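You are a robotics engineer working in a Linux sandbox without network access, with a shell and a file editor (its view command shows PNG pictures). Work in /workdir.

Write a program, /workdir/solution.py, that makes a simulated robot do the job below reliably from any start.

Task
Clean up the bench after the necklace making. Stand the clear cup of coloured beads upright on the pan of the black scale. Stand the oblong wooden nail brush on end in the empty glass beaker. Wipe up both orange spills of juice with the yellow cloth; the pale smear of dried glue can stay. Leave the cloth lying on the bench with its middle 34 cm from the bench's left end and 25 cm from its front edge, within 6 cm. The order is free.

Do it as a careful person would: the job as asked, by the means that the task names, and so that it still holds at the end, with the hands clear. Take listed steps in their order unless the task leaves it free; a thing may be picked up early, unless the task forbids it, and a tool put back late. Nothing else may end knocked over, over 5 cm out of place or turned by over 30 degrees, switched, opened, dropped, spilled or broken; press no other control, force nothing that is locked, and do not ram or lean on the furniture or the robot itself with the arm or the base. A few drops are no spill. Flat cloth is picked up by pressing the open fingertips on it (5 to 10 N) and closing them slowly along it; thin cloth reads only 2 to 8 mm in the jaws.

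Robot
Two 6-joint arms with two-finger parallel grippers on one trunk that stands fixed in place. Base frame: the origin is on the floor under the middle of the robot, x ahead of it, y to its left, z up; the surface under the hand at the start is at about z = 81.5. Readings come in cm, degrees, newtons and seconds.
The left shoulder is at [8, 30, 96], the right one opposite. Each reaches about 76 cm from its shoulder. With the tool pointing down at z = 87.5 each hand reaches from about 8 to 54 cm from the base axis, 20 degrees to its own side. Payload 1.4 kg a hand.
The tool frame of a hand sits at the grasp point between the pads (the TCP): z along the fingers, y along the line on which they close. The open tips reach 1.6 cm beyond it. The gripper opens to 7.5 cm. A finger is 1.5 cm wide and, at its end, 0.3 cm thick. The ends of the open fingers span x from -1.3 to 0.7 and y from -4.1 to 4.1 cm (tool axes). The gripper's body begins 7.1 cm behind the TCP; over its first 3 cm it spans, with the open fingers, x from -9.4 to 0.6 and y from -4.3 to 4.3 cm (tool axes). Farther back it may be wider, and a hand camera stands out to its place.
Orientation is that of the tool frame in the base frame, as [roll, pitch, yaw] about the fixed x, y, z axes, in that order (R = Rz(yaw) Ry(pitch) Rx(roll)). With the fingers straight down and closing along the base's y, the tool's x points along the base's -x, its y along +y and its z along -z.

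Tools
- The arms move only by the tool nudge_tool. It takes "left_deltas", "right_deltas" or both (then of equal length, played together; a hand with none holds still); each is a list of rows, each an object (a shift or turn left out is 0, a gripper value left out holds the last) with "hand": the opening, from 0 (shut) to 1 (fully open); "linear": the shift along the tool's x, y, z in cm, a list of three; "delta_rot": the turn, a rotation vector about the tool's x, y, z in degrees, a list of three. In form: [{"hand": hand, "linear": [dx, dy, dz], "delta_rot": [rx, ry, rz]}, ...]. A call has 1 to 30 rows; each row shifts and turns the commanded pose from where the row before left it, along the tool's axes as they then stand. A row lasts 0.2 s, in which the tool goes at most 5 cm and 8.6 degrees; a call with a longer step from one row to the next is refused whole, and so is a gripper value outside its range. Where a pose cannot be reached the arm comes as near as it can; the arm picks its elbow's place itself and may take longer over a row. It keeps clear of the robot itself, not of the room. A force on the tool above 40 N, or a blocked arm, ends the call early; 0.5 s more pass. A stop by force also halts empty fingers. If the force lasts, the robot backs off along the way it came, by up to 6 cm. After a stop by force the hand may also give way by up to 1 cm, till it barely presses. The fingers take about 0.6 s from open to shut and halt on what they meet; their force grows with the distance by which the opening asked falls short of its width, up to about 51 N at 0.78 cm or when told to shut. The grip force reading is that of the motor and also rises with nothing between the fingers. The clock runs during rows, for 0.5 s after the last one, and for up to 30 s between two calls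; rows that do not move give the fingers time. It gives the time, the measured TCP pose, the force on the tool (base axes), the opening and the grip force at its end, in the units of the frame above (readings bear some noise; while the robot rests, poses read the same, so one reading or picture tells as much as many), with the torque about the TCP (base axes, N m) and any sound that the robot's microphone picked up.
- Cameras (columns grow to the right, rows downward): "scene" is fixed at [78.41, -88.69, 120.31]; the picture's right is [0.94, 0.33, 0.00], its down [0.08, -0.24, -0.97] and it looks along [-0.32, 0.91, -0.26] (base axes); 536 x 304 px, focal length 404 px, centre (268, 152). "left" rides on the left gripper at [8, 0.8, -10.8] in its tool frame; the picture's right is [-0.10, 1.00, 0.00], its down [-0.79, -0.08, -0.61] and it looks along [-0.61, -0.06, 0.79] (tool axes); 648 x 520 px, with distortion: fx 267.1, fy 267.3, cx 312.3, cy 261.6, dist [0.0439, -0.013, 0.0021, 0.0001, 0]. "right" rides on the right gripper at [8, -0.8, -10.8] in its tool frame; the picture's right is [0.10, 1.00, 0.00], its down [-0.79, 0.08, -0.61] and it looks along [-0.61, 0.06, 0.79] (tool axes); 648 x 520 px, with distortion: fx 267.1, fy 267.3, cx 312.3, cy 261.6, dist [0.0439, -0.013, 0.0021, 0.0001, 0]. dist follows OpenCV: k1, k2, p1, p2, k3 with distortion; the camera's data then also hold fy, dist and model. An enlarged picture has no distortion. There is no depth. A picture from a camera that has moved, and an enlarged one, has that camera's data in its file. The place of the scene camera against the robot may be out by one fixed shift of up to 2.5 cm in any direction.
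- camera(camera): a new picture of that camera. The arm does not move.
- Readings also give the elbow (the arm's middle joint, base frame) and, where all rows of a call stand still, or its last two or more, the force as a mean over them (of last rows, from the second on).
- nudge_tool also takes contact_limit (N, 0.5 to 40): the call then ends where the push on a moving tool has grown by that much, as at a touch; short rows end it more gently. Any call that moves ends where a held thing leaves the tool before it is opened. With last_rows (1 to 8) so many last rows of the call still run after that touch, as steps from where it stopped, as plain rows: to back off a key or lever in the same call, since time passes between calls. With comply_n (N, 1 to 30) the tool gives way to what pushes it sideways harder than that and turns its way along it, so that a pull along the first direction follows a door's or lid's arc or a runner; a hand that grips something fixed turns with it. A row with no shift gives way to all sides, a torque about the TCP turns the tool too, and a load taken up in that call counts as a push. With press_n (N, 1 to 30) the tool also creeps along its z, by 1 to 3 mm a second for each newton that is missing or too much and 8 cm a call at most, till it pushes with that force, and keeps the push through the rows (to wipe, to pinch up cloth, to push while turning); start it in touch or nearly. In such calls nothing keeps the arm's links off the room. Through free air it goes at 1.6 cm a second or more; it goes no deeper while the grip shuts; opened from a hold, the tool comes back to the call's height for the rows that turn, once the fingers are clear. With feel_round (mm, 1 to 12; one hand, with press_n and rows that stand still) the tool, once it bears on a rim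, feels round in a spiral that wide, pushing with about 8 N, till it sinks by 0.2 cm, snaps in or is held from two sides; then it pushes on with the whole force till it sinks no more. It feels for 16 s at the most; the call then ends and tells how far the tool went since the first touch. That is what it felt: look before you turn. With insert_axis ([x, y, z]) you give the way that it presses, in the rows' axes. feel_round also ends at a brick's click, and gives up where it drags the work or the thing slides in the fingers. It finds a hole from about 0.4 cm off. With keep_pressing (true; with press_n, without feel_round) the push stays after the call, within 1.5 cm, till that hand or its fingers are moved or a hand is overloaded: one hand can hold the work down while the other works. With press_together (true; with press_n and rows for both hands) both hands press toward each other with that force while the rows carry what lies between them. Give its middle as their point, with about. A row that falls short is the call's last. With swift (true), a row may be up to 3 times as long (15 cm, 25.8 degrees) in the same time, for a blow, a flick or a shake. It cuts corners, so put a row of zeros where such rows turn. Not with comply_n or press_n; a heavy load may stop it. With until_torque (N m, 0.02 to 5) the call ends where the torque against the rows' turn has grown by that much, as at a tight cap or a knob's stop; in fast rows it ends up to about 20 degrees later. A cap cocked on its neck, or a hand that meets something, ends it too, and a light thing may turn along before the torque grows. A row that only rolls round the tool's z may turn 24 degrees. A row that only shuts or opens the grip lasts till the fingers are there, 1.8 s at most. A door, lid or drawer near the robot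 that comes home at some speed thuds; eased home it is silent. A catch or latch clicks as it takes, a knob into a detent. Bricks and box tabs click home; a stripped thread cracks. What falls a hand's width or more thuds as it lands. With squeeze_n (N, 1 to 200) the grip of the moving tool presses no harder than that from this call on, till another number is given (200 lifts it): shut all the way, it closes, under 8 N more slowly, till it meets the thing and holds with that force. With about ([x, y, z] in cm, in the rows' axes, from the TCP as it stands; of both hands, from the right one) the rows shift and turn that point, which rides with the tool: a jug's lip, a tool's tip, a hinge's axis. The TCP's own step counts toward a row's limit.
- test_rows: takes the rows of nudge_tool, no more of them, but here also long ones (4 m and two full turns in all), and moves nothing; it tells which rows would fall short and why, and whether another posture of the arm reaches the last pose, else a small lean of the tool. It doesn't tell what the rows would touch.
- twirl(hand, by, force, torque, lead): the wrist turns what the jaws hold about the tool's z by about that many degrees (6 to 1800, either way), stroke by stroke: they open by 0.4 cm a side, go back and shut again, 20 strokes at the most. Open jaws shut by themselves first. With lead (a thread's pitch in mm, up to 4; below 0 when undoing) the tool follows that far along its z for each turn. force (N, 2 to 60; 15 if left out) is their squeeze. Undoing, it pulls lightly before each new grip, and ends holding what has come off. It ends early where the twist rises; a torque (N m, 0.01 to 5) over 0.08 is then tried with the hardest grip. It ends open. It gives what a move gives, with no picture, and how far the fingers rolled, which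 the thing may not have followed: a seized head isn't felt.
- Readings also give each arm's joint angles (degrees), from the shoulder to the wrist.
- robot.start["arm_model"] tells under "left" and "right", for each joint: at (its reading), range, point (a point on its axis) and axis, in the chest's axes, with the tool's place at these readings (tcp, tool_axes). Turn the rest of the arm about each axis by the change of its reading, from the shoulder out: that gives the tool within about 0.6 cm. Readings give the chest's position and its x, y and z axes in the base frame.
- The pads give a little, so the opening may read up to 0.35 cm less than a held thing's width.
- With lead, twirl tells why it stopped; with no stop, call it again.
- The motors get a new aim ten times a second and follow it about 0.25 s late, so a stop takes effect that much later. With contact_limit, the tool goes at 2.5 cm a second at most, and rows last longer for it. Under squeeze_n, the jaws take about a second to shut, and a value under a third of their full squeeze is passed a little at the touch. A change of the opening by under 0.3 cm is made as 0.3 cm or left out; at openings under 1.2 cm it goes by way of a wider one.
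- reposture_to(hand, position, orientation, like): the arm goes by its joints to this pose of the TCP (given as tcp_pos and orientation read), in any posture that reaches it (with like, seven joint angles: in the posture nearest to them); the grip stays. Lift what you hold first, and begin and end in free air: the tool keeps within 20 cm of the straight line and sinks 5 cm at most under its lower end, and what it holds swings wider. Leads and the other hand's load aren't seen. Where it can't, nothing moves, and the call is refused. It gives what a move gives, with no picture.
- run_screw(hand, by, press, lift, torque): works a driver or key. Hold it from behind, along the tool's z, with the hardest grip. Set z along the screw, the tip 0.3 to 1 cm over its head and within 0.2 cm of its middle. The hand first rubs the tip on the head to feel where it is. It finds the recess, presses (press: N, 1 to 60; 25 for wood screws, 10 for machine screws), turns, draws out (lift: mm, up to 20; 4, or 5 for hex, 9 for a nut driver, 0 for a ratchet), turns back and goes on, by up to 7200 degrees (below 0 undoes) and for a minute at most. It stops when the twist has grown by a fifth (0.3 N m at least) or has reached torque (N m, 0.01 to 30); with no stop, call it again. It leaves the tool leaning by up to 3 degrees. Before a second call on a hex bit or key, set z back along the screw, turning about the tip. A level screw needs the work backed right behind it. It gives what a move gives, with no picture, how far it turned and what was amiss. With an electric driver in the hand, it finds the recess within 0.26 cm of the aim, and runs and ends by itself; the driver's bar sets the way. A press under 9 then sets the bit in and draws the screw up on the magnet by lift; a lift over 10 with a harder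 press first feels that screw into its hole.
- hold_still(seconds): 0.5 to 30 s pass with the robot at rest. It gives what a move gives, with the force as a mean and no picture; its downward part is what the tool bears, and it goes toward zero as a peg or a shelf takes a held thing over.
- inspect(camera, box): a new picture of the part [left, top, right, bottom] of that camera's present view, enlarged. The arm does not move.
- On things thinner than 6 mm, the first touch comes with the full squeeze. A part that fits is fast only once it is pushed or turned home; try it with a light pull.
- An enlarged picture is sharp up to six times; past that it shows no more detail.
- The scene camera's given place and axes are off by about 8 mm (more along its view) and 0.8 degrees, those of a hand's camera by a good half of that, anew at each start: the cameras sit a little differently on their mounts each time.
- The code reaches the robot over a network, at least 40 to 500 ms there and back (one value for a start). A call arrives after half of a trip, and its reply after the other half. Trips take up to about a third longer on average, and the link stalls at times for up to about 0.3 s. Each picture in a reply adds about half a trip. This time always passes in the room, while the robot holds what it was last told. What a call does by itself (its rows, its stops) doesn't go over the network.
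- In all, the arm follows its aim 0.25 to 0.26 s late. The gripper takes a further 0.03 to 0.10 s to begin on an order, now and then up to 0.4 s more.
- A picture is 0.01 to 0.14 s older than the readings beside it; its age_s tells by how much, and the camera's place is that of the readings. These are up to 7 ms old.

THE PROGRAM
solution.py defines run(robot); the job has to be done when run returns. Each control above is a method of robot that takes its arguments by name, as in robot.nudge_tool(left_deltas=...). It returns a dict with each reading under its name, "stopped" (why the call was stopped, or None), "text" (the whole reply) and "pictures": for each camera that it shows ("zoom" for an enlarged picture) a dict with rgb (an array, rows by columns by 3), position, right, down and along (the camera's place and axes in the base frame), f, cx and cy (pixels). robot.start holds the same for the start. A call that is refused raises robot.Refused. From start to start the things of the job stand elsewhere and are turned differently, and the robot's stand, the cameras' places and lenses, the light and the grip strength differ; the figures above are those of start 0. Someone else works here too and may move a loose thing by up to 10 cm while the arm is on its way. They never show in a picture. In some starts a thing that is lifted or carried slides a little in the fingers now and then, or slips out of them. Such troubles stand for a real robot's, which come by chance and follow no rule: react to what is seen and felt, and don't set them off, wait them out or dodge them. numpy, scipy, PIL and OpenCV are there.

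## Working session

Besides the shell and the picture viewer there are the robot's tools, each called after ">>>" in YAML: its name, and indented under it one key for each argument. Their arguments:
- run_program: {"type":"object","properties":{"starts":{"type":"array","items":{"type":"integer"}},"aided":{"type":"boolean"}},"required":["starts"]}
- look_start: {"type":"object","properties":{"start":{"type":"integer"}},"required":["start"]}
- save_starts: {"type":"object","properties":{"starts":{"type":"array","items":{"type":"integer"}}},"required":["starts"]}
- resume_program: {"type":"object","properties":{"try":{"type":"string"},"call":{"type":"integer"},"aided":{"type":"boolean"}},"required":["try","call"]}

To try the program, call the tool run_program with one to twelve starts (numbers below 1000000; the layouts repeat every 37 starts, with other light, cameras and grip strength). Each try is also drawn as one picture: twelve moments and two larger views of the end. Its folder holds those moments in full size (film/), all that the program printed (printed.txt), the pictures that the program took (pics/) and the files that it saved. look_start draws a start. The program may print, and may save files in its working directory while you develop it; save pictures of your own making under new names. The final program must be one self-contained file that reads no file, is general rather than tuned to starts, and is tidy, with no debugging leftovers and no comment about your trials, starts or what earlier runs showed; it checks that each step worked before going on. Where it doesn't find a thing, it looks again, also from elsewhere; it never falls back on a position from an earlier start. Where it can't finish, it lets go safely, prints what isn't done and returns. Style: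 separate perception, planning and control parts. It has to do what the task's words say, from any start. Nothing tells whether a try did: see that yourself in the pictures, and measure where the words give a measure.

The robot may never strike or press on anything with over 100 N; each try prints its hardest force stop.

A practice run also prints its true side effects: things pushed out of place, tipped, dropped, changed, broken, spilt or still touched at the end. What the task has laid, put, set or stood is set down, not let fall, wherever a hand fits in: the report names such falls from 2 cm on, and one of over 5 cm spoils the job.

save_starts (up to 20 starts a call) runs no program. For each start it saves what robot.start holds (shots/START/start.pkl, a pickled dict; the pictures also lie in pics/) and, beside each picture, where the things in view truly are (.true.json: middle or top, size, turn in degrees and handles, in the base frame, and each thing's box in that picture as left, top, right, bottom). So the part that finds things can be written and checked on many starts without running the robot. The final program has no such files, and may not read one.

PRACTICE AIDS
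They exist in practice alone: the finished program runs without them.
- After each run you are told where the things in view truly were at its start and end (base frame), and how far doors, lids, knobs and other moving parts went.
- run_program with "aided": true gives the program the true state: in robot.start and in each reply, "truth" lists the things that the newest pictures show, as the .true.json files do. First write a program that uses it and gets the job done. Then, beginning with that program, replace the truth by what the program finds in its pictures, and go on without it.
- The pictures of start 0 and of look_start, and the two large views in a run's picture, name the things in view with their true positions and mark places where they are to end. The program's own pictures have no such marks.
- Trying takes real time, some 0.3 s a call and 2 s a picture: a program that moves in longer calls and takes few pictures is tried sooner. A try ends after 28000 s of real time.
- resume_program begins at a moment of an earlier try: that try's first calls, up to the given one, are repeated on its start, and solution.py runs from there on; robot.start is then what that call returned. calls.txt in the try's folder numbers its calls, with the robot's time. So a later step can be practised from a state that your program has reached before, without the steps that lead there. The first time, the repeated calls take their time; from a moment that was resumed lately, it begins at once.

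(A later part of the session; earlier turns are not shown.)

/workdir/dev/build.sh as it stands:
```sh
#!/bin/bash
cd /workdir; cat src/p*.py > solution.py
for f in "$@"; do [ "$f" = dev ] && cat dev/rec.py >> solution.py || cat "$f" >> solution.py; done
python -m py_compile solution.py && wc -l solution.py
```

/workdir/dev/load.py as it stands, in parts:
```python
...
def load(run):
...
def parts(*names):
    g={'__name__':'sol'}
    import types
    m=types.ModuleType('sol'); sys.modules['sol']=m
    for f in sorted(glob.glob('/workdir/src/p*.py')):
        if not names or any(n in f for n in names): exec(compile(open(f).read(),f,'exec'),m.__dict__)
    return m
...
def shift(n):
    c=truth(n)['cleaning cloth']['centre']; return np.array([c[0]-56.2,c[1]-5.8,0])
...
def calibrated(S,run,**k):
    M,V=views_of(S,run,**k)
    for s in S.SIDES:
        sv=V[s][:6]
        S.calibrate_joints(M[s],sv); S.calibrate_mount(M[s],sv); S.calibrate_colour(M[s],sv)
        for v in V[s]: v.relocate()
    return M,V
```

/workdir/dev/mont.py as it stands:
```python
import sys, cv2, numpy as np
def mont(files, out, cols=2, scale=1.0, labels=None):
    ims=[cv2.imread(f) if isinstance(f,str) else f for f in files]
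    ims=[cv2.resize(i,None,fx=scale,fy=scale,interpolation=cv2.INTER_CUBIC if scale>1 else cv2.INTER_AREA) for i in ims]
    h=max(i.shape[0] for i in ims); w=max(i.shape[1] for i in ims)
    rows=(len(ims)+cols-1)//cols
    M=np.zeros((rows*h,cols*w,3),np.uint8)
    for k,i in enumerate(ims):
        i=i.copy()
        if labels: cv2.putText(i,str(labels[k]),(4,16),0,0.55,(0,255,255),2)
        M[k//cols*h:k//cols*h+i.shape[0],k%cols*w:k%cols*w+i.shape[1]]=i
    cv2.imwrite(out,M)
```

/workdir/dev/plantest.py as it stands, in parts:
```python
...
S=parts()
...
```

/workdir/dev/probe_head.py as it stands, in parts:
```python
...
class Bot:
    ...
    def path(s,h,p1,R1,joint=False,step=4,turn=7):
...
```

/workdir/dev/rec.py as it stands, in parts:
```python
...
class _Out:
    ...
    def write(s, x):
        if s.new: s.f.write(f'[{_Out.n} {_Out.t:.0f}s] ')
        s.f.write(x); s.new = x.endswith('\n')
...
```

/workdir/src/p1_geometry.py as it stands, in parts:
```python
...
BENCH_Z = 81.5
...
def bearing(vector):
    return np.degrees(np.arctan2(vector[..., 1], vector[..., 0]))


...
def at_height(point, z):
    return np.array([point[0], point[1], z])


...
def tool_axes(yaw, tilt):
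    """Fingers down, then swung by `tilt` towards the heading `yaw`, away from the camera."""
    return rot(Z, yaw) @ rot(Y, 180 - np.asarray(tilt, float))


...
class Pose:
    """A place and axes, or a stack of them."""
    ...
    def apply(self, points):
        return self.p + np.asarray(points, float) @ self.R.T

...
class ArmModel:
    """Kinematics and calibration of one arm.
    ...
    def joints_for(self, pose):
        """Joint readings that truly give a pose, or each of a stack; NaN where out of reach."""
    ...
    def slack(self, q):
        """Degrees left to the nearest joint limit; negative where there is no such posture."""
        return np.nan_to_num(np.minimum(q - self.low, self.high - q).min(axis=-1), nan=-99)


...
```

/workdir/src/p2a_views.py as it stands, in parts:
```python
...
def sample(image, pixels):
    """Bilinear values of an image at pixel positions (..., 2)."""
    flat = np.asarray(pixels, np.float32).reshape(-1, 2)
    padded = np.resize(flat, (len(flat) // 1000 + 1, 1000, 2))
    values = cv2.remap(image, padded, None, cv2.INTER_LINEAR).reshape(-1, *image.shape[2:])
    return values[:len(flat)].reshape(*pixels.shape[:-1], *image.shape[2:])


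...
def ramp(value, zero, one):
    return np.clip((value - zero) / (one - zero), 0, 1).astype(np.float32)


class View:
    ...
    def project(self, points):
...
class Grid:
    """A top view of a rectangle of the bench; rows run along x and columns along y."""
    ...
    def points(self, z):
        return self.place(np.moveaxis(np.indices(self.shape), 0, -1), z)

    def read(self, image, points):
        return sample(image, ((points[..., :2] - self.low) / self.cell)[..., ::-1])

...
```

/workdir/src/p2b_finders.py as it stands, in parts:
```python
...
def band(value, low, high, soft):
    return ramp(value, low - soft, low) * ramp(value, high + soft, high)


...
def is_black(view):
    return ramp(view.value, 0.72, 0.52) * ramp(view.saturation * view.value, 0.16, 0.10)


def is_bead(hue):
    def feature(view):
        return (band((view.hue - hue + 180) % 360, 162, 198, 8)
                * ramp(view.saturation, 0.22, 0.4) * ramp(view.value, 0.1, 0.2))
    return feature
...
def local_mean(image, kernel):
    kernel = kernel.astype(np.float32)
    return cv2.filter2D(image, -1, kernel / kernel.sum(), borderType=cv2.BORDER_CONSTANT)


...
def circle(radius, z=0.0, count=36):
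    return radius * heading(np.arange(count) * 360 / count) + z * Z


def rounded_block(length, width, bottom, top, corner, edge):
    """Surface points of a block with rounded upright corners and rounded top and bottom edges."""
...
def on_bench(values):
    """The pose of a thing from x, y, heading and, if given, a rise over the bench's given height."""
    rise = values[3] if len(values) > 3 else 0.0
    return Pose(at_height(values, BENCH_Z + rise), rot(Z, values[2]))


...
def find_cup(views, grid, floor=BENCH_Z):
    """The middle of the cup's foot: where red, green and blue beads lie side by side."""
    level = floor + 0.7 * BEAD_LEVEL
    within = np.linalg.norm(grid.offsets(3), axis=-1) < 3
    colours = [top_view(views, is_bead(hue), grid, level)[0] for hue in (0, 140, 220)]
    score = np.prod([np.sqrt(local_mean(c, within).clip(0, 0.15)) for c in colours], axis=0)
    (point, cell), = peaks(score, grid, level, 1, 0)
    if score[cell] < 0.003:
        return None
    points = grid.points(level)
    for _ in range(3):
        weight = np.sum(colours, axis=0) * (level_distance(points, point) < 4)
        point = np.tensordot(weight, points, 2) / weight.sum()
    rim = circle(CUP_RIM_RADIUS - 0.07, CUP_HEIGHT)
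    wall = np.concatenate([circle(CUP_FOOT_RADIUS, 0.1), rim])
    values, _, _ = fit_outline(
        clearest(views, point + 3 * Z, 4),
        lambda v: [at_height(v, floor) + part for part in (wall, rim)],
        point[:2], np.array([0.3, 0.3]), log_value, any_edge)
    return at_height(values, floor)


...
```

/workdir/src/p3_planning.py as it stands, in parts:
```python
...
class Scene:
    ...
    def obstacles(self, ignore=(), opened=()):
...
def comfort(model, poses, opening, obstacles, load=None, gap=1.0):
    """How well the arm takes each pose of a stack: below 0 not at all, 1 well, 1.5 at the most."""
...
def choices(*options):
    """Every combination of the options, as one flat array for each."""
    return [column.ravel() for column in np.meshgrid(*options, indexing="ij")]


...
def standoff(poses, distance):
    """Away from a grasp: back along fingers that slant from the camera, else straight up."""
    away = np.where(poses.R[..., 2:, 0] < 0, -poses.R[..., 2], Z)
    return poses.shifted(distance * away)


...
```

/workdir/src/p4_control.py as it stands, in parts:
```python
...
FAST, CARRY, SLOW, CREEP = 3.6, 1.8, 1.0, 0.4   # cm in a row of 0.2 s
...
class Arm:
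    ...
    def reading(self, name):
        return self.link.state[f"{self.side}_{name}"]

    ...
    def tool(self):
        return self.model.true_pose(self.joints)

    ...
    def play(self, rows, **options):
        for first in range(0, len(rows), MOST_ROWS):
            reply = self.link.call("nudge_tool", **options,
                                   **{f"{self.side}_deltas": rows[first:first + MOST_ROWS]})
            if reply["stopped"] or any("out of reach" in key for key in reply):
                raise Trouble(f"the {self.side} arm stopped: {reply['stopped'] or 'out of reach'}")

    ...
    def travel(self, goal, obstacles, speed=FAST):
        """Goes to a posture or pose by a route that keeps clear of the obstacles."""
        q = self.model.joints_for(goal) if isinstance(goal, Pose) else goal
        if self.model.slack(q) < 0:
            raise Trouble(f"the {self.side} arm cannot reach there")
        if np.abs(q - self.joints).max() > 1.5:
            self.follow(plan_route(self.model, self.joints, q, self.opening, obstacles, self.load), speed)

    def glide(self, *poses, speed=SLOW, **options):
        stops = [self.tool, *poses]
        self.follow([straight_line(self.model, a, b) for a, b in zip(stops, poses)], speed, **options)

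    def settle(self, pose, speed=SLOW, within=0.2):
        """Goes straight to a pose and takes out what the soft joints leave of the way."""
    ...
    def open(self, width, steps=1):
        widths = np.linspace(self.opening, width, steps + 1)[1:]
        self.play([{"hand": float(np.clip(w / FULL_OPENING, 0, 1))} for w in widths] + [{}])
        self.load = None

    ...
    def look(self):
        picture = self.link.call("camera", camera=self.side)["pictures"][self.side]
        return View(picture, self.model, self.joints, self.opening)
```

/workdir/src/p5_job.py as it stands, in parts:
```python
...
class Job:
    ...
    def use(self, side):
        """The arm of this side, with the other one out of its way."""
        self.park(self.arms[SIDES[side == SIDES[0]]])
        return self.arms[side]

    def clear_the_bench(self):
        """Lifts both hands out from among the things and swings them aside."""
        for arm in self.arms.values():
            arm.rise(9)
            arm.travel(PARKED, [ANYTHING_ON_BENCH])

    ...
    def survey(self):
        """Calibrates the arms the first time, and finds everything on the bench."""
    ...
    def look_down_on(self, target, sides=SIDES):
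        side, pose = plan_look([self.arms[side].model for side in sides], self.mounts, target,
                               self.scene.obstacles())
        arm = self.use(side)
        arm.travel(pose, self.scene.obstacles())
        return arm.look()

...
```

```bash
cd /workdir && python - <<'EOF'
p='src/p2b_finders.py'; s=open(p).read()
s=s.replace('''        return (band((view.hue - hue + 180) % 360, 162, 198, 8)
                * ramp(view.saturation, 0.22, 0.4) * ramp(view.value, 0.1, 0.2))''','''        return (band((view.hue - hue + 180) % 360, 167, 193, 8)
                * ramp(view.saturation, 0.17, 0.33) * ramp(view.value, 0.1, 0.2))''')
s=s.replace("where red, green and blue beads","where red, yellow and blue beads")
s=s.replace("for hue in (0, 140, 220)]","for hue in (0, 48, 220)]")
s=s.replace("np.prod([np.sqrt(local_mean(c, within).clip(0, 0.15)) for c in colours], axis=0)","np.cbrt(np.prod([local_mean(c, within).clip(0, 0.12) for c in colours], axis=0))")
s=s.replace("if score[cell] < 0.003:","if score[cell] < 0.055:")
open(p,'w').write(s)
EOF
cat > dev/t_cloth1.py <<'EOF'


def hold_axes(model, points, obstacles, opening):
    turn, tilt = choices(np.arange(-90, 91, 10.0), np.arange(0, 46, 5.0))
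    axes = tool_axes(bearing(np.mean(points, axis=0) - model.base) + turn, tilt)
    score = np.min([comfort(model, Pose(p + 2 * Z, axes), opening, obstacles, gap=1.5) for p in points], axis=0)
    score = score.clip(-9, 0.8) - tilt / 100 - np.abs(turn) / 400
    return axes[score.argmax()], score.max(), turn[score.argmax()], tilt[score.argmax()]

def tips_at(point, axes, height):
    low = (np.array([(0.55, 0, 1.6), (-0.7, 0, 1.6)]) @ axes.T)
    low = low[low[:, 2].argmin()]
    return Pose(at_height(point, BENCH_Z + height) - low, axes)

def run(robot):
    job = Job(robot)
    job.clear_the_bench()
    job.survey()
    sc = job.scene
    o = sc.corner - [20, 40, 0]
    arm = job.use("left")
    obs = sc.obstacles()
    P = lambda x, y: o + [x, y, 0]
    job.look_down_on(P(40, 8), ["left"])
    spot = P(47, 7.5)
    A, *info = hold_axes(arm.model, [spot], obs, 5); print("A", info)
    arm.open(5.0)
    arm.travel(standoff(tips_at(spot, A, 0), 8), obs)
    arm.settle(tips_at(spot, A, 0.7))
    arm.play([{}] * 8, press_n=7)
    print("pressed", arm.tool.p - tips_at(spot, A, 0).p, arm.reading("wrist_force"))
    arm.play([{"hand": float(w)} for w in np.linspace(5 / 7.5, 0, 13)[1:]] + [{}] * 2, press_n=7, squeeze_n=40)
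    print("pinched", arm.opening, arm.tool.p - tips_at(spot, A, 0).p)
    arm.settle(tips_at(spot, A, 1.0), within=0.4)
    print("lifted", arm.opening, arm.tool.p - tips_at(spot, A, 0).p)
    arm.look()
    way = [P(38, 8), P(33, 10), P(31, 6), P(29, 10), P(27, 6), P(25, 10), P(24, 8)]
    B, *info = hold_axes(arm.model, way, obs, 0.5); print("B", info)
    arm.glide(*[tips_at(p, B, 0.6) for p in way], speed=0.7)
    print("dragged", arm.opening, arm.tool.p - tips_at(way[-1], B, 0).p)
    arm.look()
    end = P(51, 7)
    C, *info = hold_axes(arm.model, [end], obs, 0.5); print("C", info)
    arm.glide(tips_at(P(30, 8), B, 6), tips_at(P(45, 7), C, 6), tips_at(end, C, 1.2), speed=SLOW)
    print("folded", arm.opening, arm.tool.p - tips_at(end, C, 0).p)
    arm.look()
    arm.open(5.0)
    arm.glide(standoff(arm.tool, 9))
    job.look_down_on(P(40, 8), ["left"])
EOF
dev/build.sh dev/t_cloth1.py dev
```

```text
1618 solution.py
```

>>> run_program:
  starts: [0]

```text
start 0: the program crashed; ended at 51 s after 31 calls; force stops 0; side effects: none; picture: runs/012_start0/film.png
truly, at the start (base frame, cm): bead cup middle [40.4, -26.8, 85.8], turned -80.0 degrees; kitchen scale pan top [61.8, -23.0, 83.3], turned -90.0 degrees; nail brush middle [46.6, 30.0, 83.2], turned -78.0 degrees; lab beaker middle [27.5, -17.4, 86.2], turned -173.0 degrees; cleaning cloth middle [56.2, 5.8, 81.6], its own corners [[43.9, 18.4, 81.6], [43.5, -5.5, 81.7], [67.7, -6.2, 81.6], [68.1, 17.7, 81.6]], 100% lying open; long workbench top [56.0, -45.0, 81.5], turned -90.0 degrees; index card middle [32.0, 27.0, 81.6], turned -90.0 degrees; rubber stamp middle [53.0, 30.0, 85.4], turned -90.0 degrees; battery tester middle [57.0, -60.0, 82.9], turned -98.0 degrees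; plywood offcut middle [52.0, -34.0, 81.8], turned -40.0 degrees; ink pad middle [70.0, 26.0, 82.3], turned -90.0 degrees; left spring contact middle [61.1, -43.2, 84.1], slid to -0.0 (shut 0.0, open 0.4); battery tray middle [56.0, -74.0, 82.4], turned -90.0 degrees; kitchen scale tare button middle [51.4, -28.5, 83.4], slid to -0.0 (shut 0.0, open 0.2); rechargeable battery middle [56.0, -78.2, 82.6], turned 0.0 degrees; battery charger middle [66.0, -45.0, 82.9], turned -90.0 degrees
truly, at the end (base frame, cm): bead cup middle [40.4, -26.8, 85.8], turned -80.0 degrees; kitchen scale pan top [61.8, -23.0, 83.3], turned -90.0 degrees; nail brush middle [46.6, 30.0, 83.2], turned -78.0 degrees; lab beaker middle [27.5, -17.4, 86.2], turned -173.0 degrees; cleaning cloth middle [56.2, 5.8, 81.6], its own corners [[43.9, 18.4, 81.6], [43.5, -5.5, 81.7], [67.7, -6.2, 81.6], [68.1, 17.7, 81.6]], 100% lying open; index card middle [32.0, 27.0, 81.6], turned -90.0 degrees; rubber stamp middle [53.0, 30.0, 85.4], turned -90.0 degrees; plywood offcut middle [52.0, -34.0, 81.8], turned -40.0 degrees; battery tester middle [57.0, -60.0, 82.9], turned -98.0 degrees; ink pad middle [70.0, 26.0, 82.3], turned -90.0 degrees; kitchen scale tare button middle [51.4, -28.5, 83.4], slid to -0.0 (shut 0.0, open 0.2); test key middle [59.2, -60.3, 84.4], slid to -0.0 (shut 0.0, open 0.2); rechargeable battery middle [56.0, -70.2, 82.6], turned 0.0 degrees; left spring contact middle [61.1, -43.2, 84.1], slid to -0.0 (shut 0.0, open 0.4)
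truly, parts that move: left spring contact slides from 0 (shut) to 4 (open) mm: -0 at the start, -0 to -0 on the way, -0 at the end; kitchen scale tare button slides from 0 (shut) to 2 (open) mm: -0 at the start, -0 to -0 on the way, -0 at the end; test key slides from 0 (shut) to 2 (open) mm: -0 at the start, -0 to -0 on the way, -0 at the end; right spring contact slides from 0 (shut) to 4 (open) mm: -0 at the start, -0 to -0 on the way, -0 at the end; charger switch turns from -12 (shut) to 12 (open) degrees: -12 at the start, -12 to -12 on the way, -12 at the end; tester spring contact slides from 0 (shut) to 4 (open) mm: -0 at the start, -0 to -0 on the way, -0 at the end
Traceback (most recent call last):
  File "solution.py", line 1615, in run
    try: _run(_Rec(robot))
         ~~~~^^^^^^^^^^^^^
  File "solution.py", line 1565, in run
    arm.travel(standoff(tips_at(spot, A, 0), 8), obs)
    ~~~~~~~~~~^^^^^^^^^^^^^^^^^^^^^^^^^^^^^^^^^^^^^^^
  File "solution.py", line 1208, in travel
    raise Trouble(f"the {self.side} arm cannot reach there")
<run_path>.Trouble: the left arm cannot reach there
```

```bash
cd /workdir && sed -n 4p runs/012_start0/out.txt; cat > dev/dbg1.py <<'EOF'
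import sys; sys.path.insert(0,'/workdir/dev')
from plantest import *
st=pickle.load(open(f'/workdir/shots/0/start.pkl','rb')); m=S.ArmModel('left',st)
for tilt in (0,10,20,30,40):
  for h in (0,4,8):
    r=np.arange(20,70,.5); ax=S.tool_axes(0,tilt); P=S.standoff(S.Pose(np.stack([6+r,30+0*r,83.1+0*r],1),ax),h); sl=m.slack(m.joints_for(P))
    print(tilt,h,r[sl>2].max(),r[sl>10].max(),end=' | ')
  print()
print(m.low,m.high)
EOF
python dev/dbg1.py
```

```text
[30 49s] A [np.float64(0.16666666666668942), np.float64(0.0), np.float64(0.0)]
0 0 47.5 47.0 | 0 4 46.5 44.5 | 0 8 44.0 41.5 | 
10 0 51.5 51.0 | 10 4 51.0 50.5 | 10 8 50.5 50.0 | 
20 0 56.0 55.0 | 20 4 56.0 55.5 | 20 8 56.5 55.5 | 
30 0 60.0 59.5 | 30 4 61.5 61.0 | 30 8 62.5 61.5 | 
40 0 64.5 64.0 | 40 4 66.5 66.0 | 40 8 68.0 67.5 | 
[-148.  -88.   26.  -88.    2. -118.] [173. 118. 175.  88. 178. 118.]
```

```bash
cd /workdir && python - <<'EOF'
p='dev/t_cloth1.py'; s=open(p).read()
s=s.replace("comfort(model, Pose(p + 2 * Z, axes), opening, obstacles, gap=1.5) for p in points]","comfort(model, standoff(Pose(p + 3.6 * Z, axes), h), opening, obstacles, gap=1.5) for p in points for h in (0, 7)]")
s=s.replace("score.clip(-9, 0.8)","score.clip(-9, 1.1)")
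open(p,'w').write(s)
EOF
dev/build.sh dev/t_cloth1.py dev
cat > dev/pics.py <<'EOF'
import sys; sys.path.insert(0,'/workdir/dev')
from load import *
from mont import mont
# pics.py run first last cols scale
run=sys.argv[1]; a,b=int(sys.argv[2]),int(sys.argv[3]); cols=int(sys.argv[4]) if sys.argv[4:] else 3; sc=float(sys.argv[5]) if sys.argv[5:] else .7
L=load(run); P=[(i,p['rgb'][::-1,::-1,::-1].copy()) for i,(n,k,r) in enumerate(L) for c,p in r.get('pictures',{}).items() if a<=i<=b]
print([i for i,_ in P]); mont([p for _,p in P],'/workdir/view/a.png',cols,sc,[str(i) for i,_ in P])
EOF
```

```text
1618 solution.py
```

>>> run_program:
  starts: [0]

```text
start 0: the program ran to its end; ended at 104 s after 54 calls; force stops 0; side effects: none; picture: runs/013_start0/film.png
truly, at the start (base frame, cm): bead cup middle [40.4, -26.8, 85.8], turned -80.0 degrees; kitchen scale pan top [61.8, -23.0, 83.3], turned -90.0 degrees; nail brush middle [46.6, 30.0, 83.2], turned -78.0 degrees; lab beaker middle [27.5, -17.4, 86.2], turned -173.0 degrees; cleaning cloth middle [56.2, 5.8, 81.6], its own corners [[43.9, 18.4, 81.6], [43.5, -5.5, 81.7], [67.7, -6.2, 81.6], [68.1, 17.7, 81.6]], 100% lying open; long workbench top [56.0, -45.0, 81.5], turned -90.0 degrees; index card middle [32.0, 27.0, 81.6], turned -90.0 degrees; rubber stamp middle [53.0, 30.0, 85.4], turned -90.0 degrees; battery tester middle [57.0, -60.0, 82.9], turned -98.0 degrees; plywood offcut middle [52.0, -34.0, 81.8], turned -40.0 degrees; ink pad middle [70.0, 26.0, 82.3], turned -90.0 degrees; left spring contact middle [61.1, -43.2, 84.1], slid to -0.0 (shut 0.0, open 0.4); battery tray middle [56.0, -74.0, 82.4], turned -90.0 degrees; kitchen scale tare button middle [51.4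, -28.5, 83.4], slid to -0.0 (shut 0.0, open 0.2); rechargeable battery middle [56.0, -78.2, 82.6], turned 0.0 degrees; battery charger middle [66.0, -45.0, 82.9], turned -90.0 degrees
truly, at the end (base frame, cm): bead cup middle [40.4, -26.8, 85.8], turned -80.0 degrees; kitchen scale pan top [61.8, -23.0, 83.3], turned -90.0 degrees; nail brush middle [46.6, 30.0, 83.2], turned -78.0 degrees; lab beaker middle [27.5, -17.4, 86.2], turned -173.0 degrees; cleaning cloth middle [47.9, 5.8, 82.4], its own corners [[43.9, 8.9, 81.6], [41.2, 6.7, 81.9], [51.8, -4.4, 81.6], [47.7, 18.4, 81.6]], 32% lying open; long workbench top [56.0, -45.0, 81.5], turned -90.0 degrees; index card middle [32.0, 27.0, 81.6], turned -90.0 degrees; rubber stamp middle [53.0, 30.0, 85.4], turned -90.0 degrees; plywood offcut middle [52.0, -34.0, 81.8], turned -40.0 degrees; ink pad middle [70.0, 26.0, 82.3], turned -90.0 degrees; battery tester middle [57.0, -60.0, 82.9], turned -98.0 degrees; kitchen scale tare button middle [51.4, -28.5, 83.4], slid to -0.0 (shut 0.0, open 0.2); test key middle [59.2, -60.3, 84.4], slid to -0.0 (shut 0.0, open 0.2); rechargeable battery middle [56.0, -70.2, 82.6], turned 0.0 degrees; left spring contact middle [61.1, -43.2, 84.1], slid to -0.0 (shut 0.0, open 0.4)
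truly, parts that move: left spring contact slides from 0 (shut) to 4 (open) mm: -0 at the start, -0 to -0 on the way, -0 at the end; kitchen scale tare button slides from 0 (shut) to 2 (open) mm: -0 at the start, -0 to -0 on the way, -0 at the end; test key slides from 0 (shut) to 2 (open) mm: -0 at the start, -0 to -0 on the way, -0 at the end; right spring contact slides from 0 (shut) to 4 (open) mm: -0 at the start, -0 to -0 on the way, -0 at the end; charger switch turns from -12 (shut) to 12 (open) degrees: -12 at the start, -12 to -12 on the way, -12 at the end; tester spring contact slides from 0 (shut) to 4 (open) mm: -0 at the start, -0 to -0 on the way, -0 at the end; tools drawer slides from 0 (shut) to 350 (open) mm: 0 at the start, 0 to 0 on the way, 0 at the end
```

```bash
cd /workdir && tail -n +4 runs/013_start0/out.txt | cut -c1-200; python dev/pics.py 013_start0 29 99 3 0.75
```

```text
[30 48s] A [np.float64(1.0), np.float64(0.0), np.float64(10.0)]
[37 60s] pressed [ 0.54 -0.2   0.14] [-4.4, 1.5, 4.5]
[38 66s] pinched 0.22 [ 1.11 -0.57 -0.02]
[42 71s] lifted 0.22 [-0.31  0.28  0.3 ]
[43 71s] B [np.float64(1.1), np.float64(0.0), np.float64(0.0)]
[46 87s] dragged 0.22 [ 0.12 -0.01  0.65]
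[47 87s] C [np.float64(0.9500000000000001), np.float64(0.0), np.float64(15.0)]
[49 96s] folded 0.22 [-0.19 -0.07  1.44]
[54 103s] real 309 cpu 8
[30, 43, 47, 50, 54]
```

View /workdir/view/a.png

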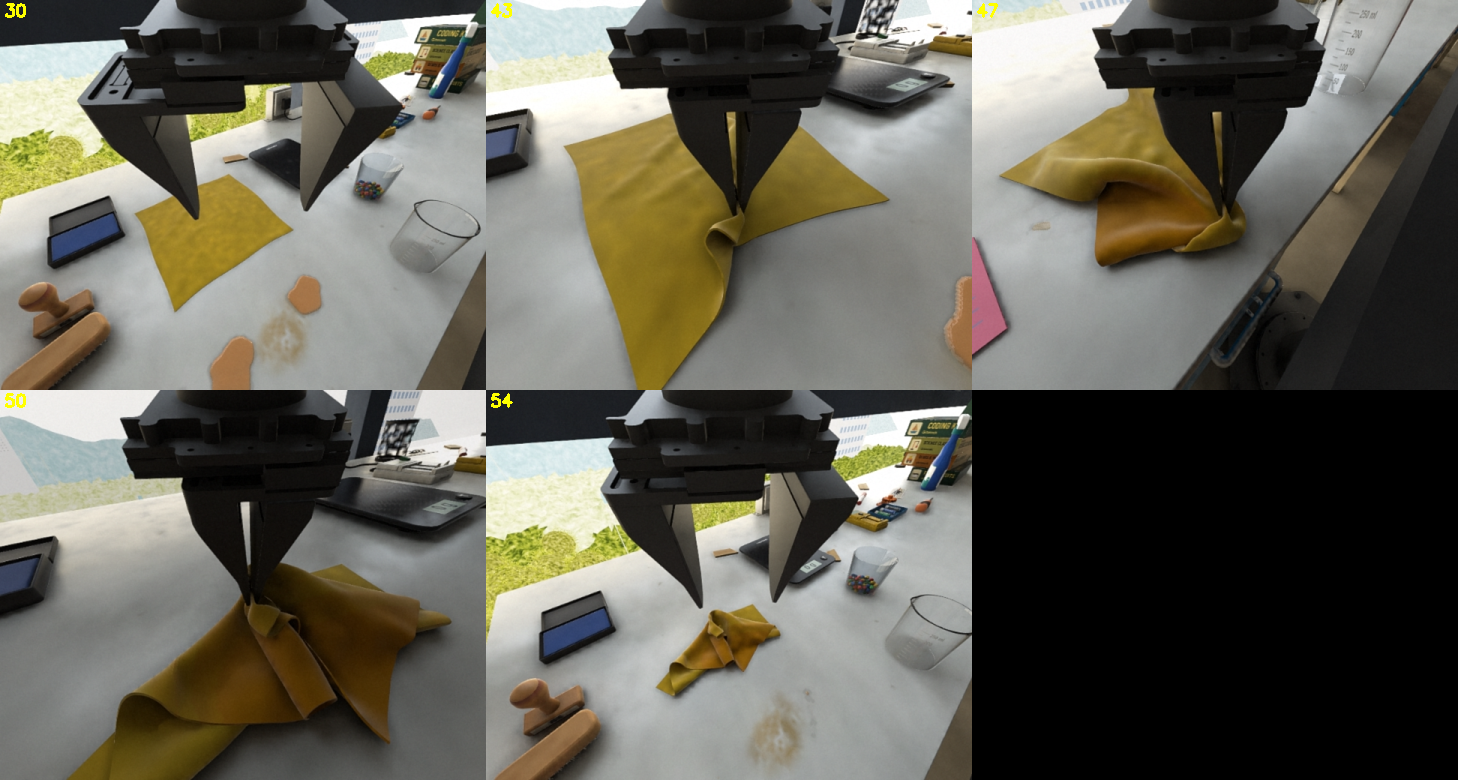

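```bash
cd /workdir && cat > dev/topv.py <<'EOF'
import sys,warnings; sys.path.insert(0,'/workdir/dev'); warnings.simplefilter('ignore')
from load import *
from mont import mont
S=parts()
def top(v,sh,cell=.08,lo=(20,-10),hi=(60,26)):
    g=S.Grid(np.array(lo)+sh[:2],np.array(hi)+sh[:2],cell); px=v.project(g.points(81.5))
    f=lambda im:S.sample(im,px)[::-1,::-1]
    return g,f
if __name__=='__main__':
    run=sys.argv[1]; n=int(run.split('start')[1]); M,V=calibrated(S,run); ims=[]
    for c in map(int,sys.argv[2:]):
        v=[v for s in V for v in V[s] if v.call==c][0]; g,f=top(v,shift(n))
        ims+=[(f(v.balanced)*190).clip(0,255).astype(np.uint8)[...,::-1].copy(),cv2.applyColorMap((f(v.saturation)*400).clip(0,255).astype(np.uint8),cv2.COLORMAP_JET),cv2.applyColorMap(((f(v.hue)-15)*6.4*(f(v.saturation)>.1)).clip(0,255).astype(np.uint8),cv2.COLORMAP_JET)]
    mont(ims,'/workdir/view/a.png',3,1)
EOF
python dev/topv.py 013_start0 30 54
```

```text
(no output)
```

View /workdir/view/a.png

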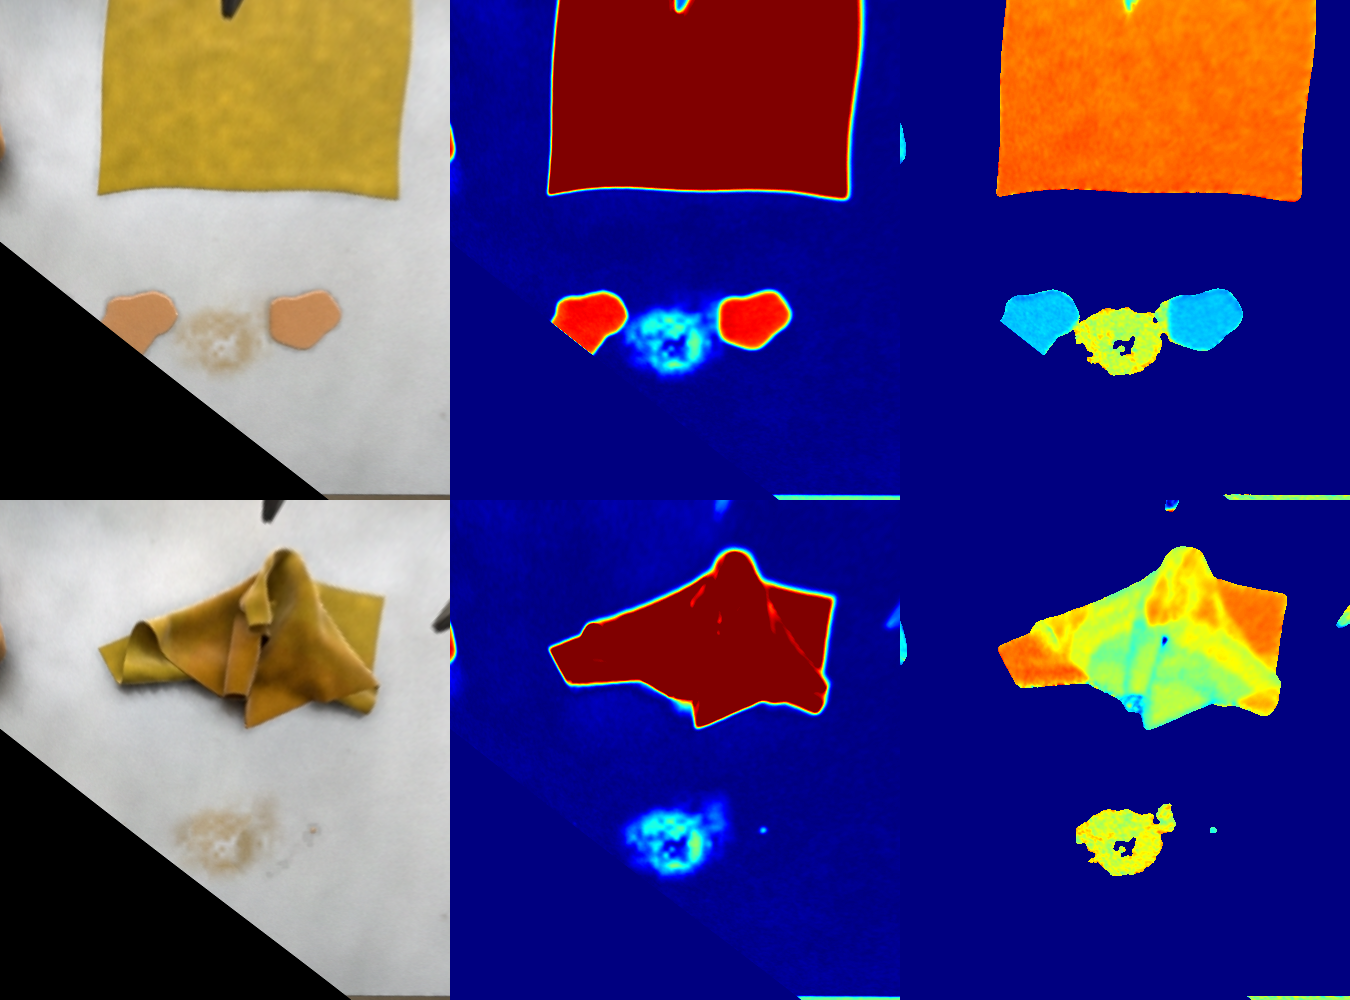

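```bash
cd /workdir
cat > dev/dbg2.py <<'EOF'
import sys,warnings; sys.path.insert(0,'/workdir/dev'); warnings.simplefilter('ignore')
from load import *
from mont import mont
S=parts(); ims=[]
for run,n,c in (('010_start0',0,39),('011_start3',3,40)):
    M,V=calibrated(S,run); v=[v for v in V['right'] if v.call==c][0]; sh=shift(n)
    im=v.rgb[...,::-1].copy(); body=S.on_bench([60+sh[0],-23+sh[1],0]).apply(S.rounded_block(22,17,0,1.8,1.5,.1))
    for u in v.project(body).astype(int): cv2.circle(im,tuple(map(int,u)),1,(0,255,0),-1)
    ims+=[im[::-1,::-1].copy(),cv2.cvtColor((255*S.is_black(v)*(.3+.7*v.free)).astype(np.uint8),cv2.COLOR_GRAY2BGR)[::-1,::-1].copy()]
mont(ims,'view/a.png',2,.8)
EOF
python dev/dbg2.py
```

```text
(no output)
```

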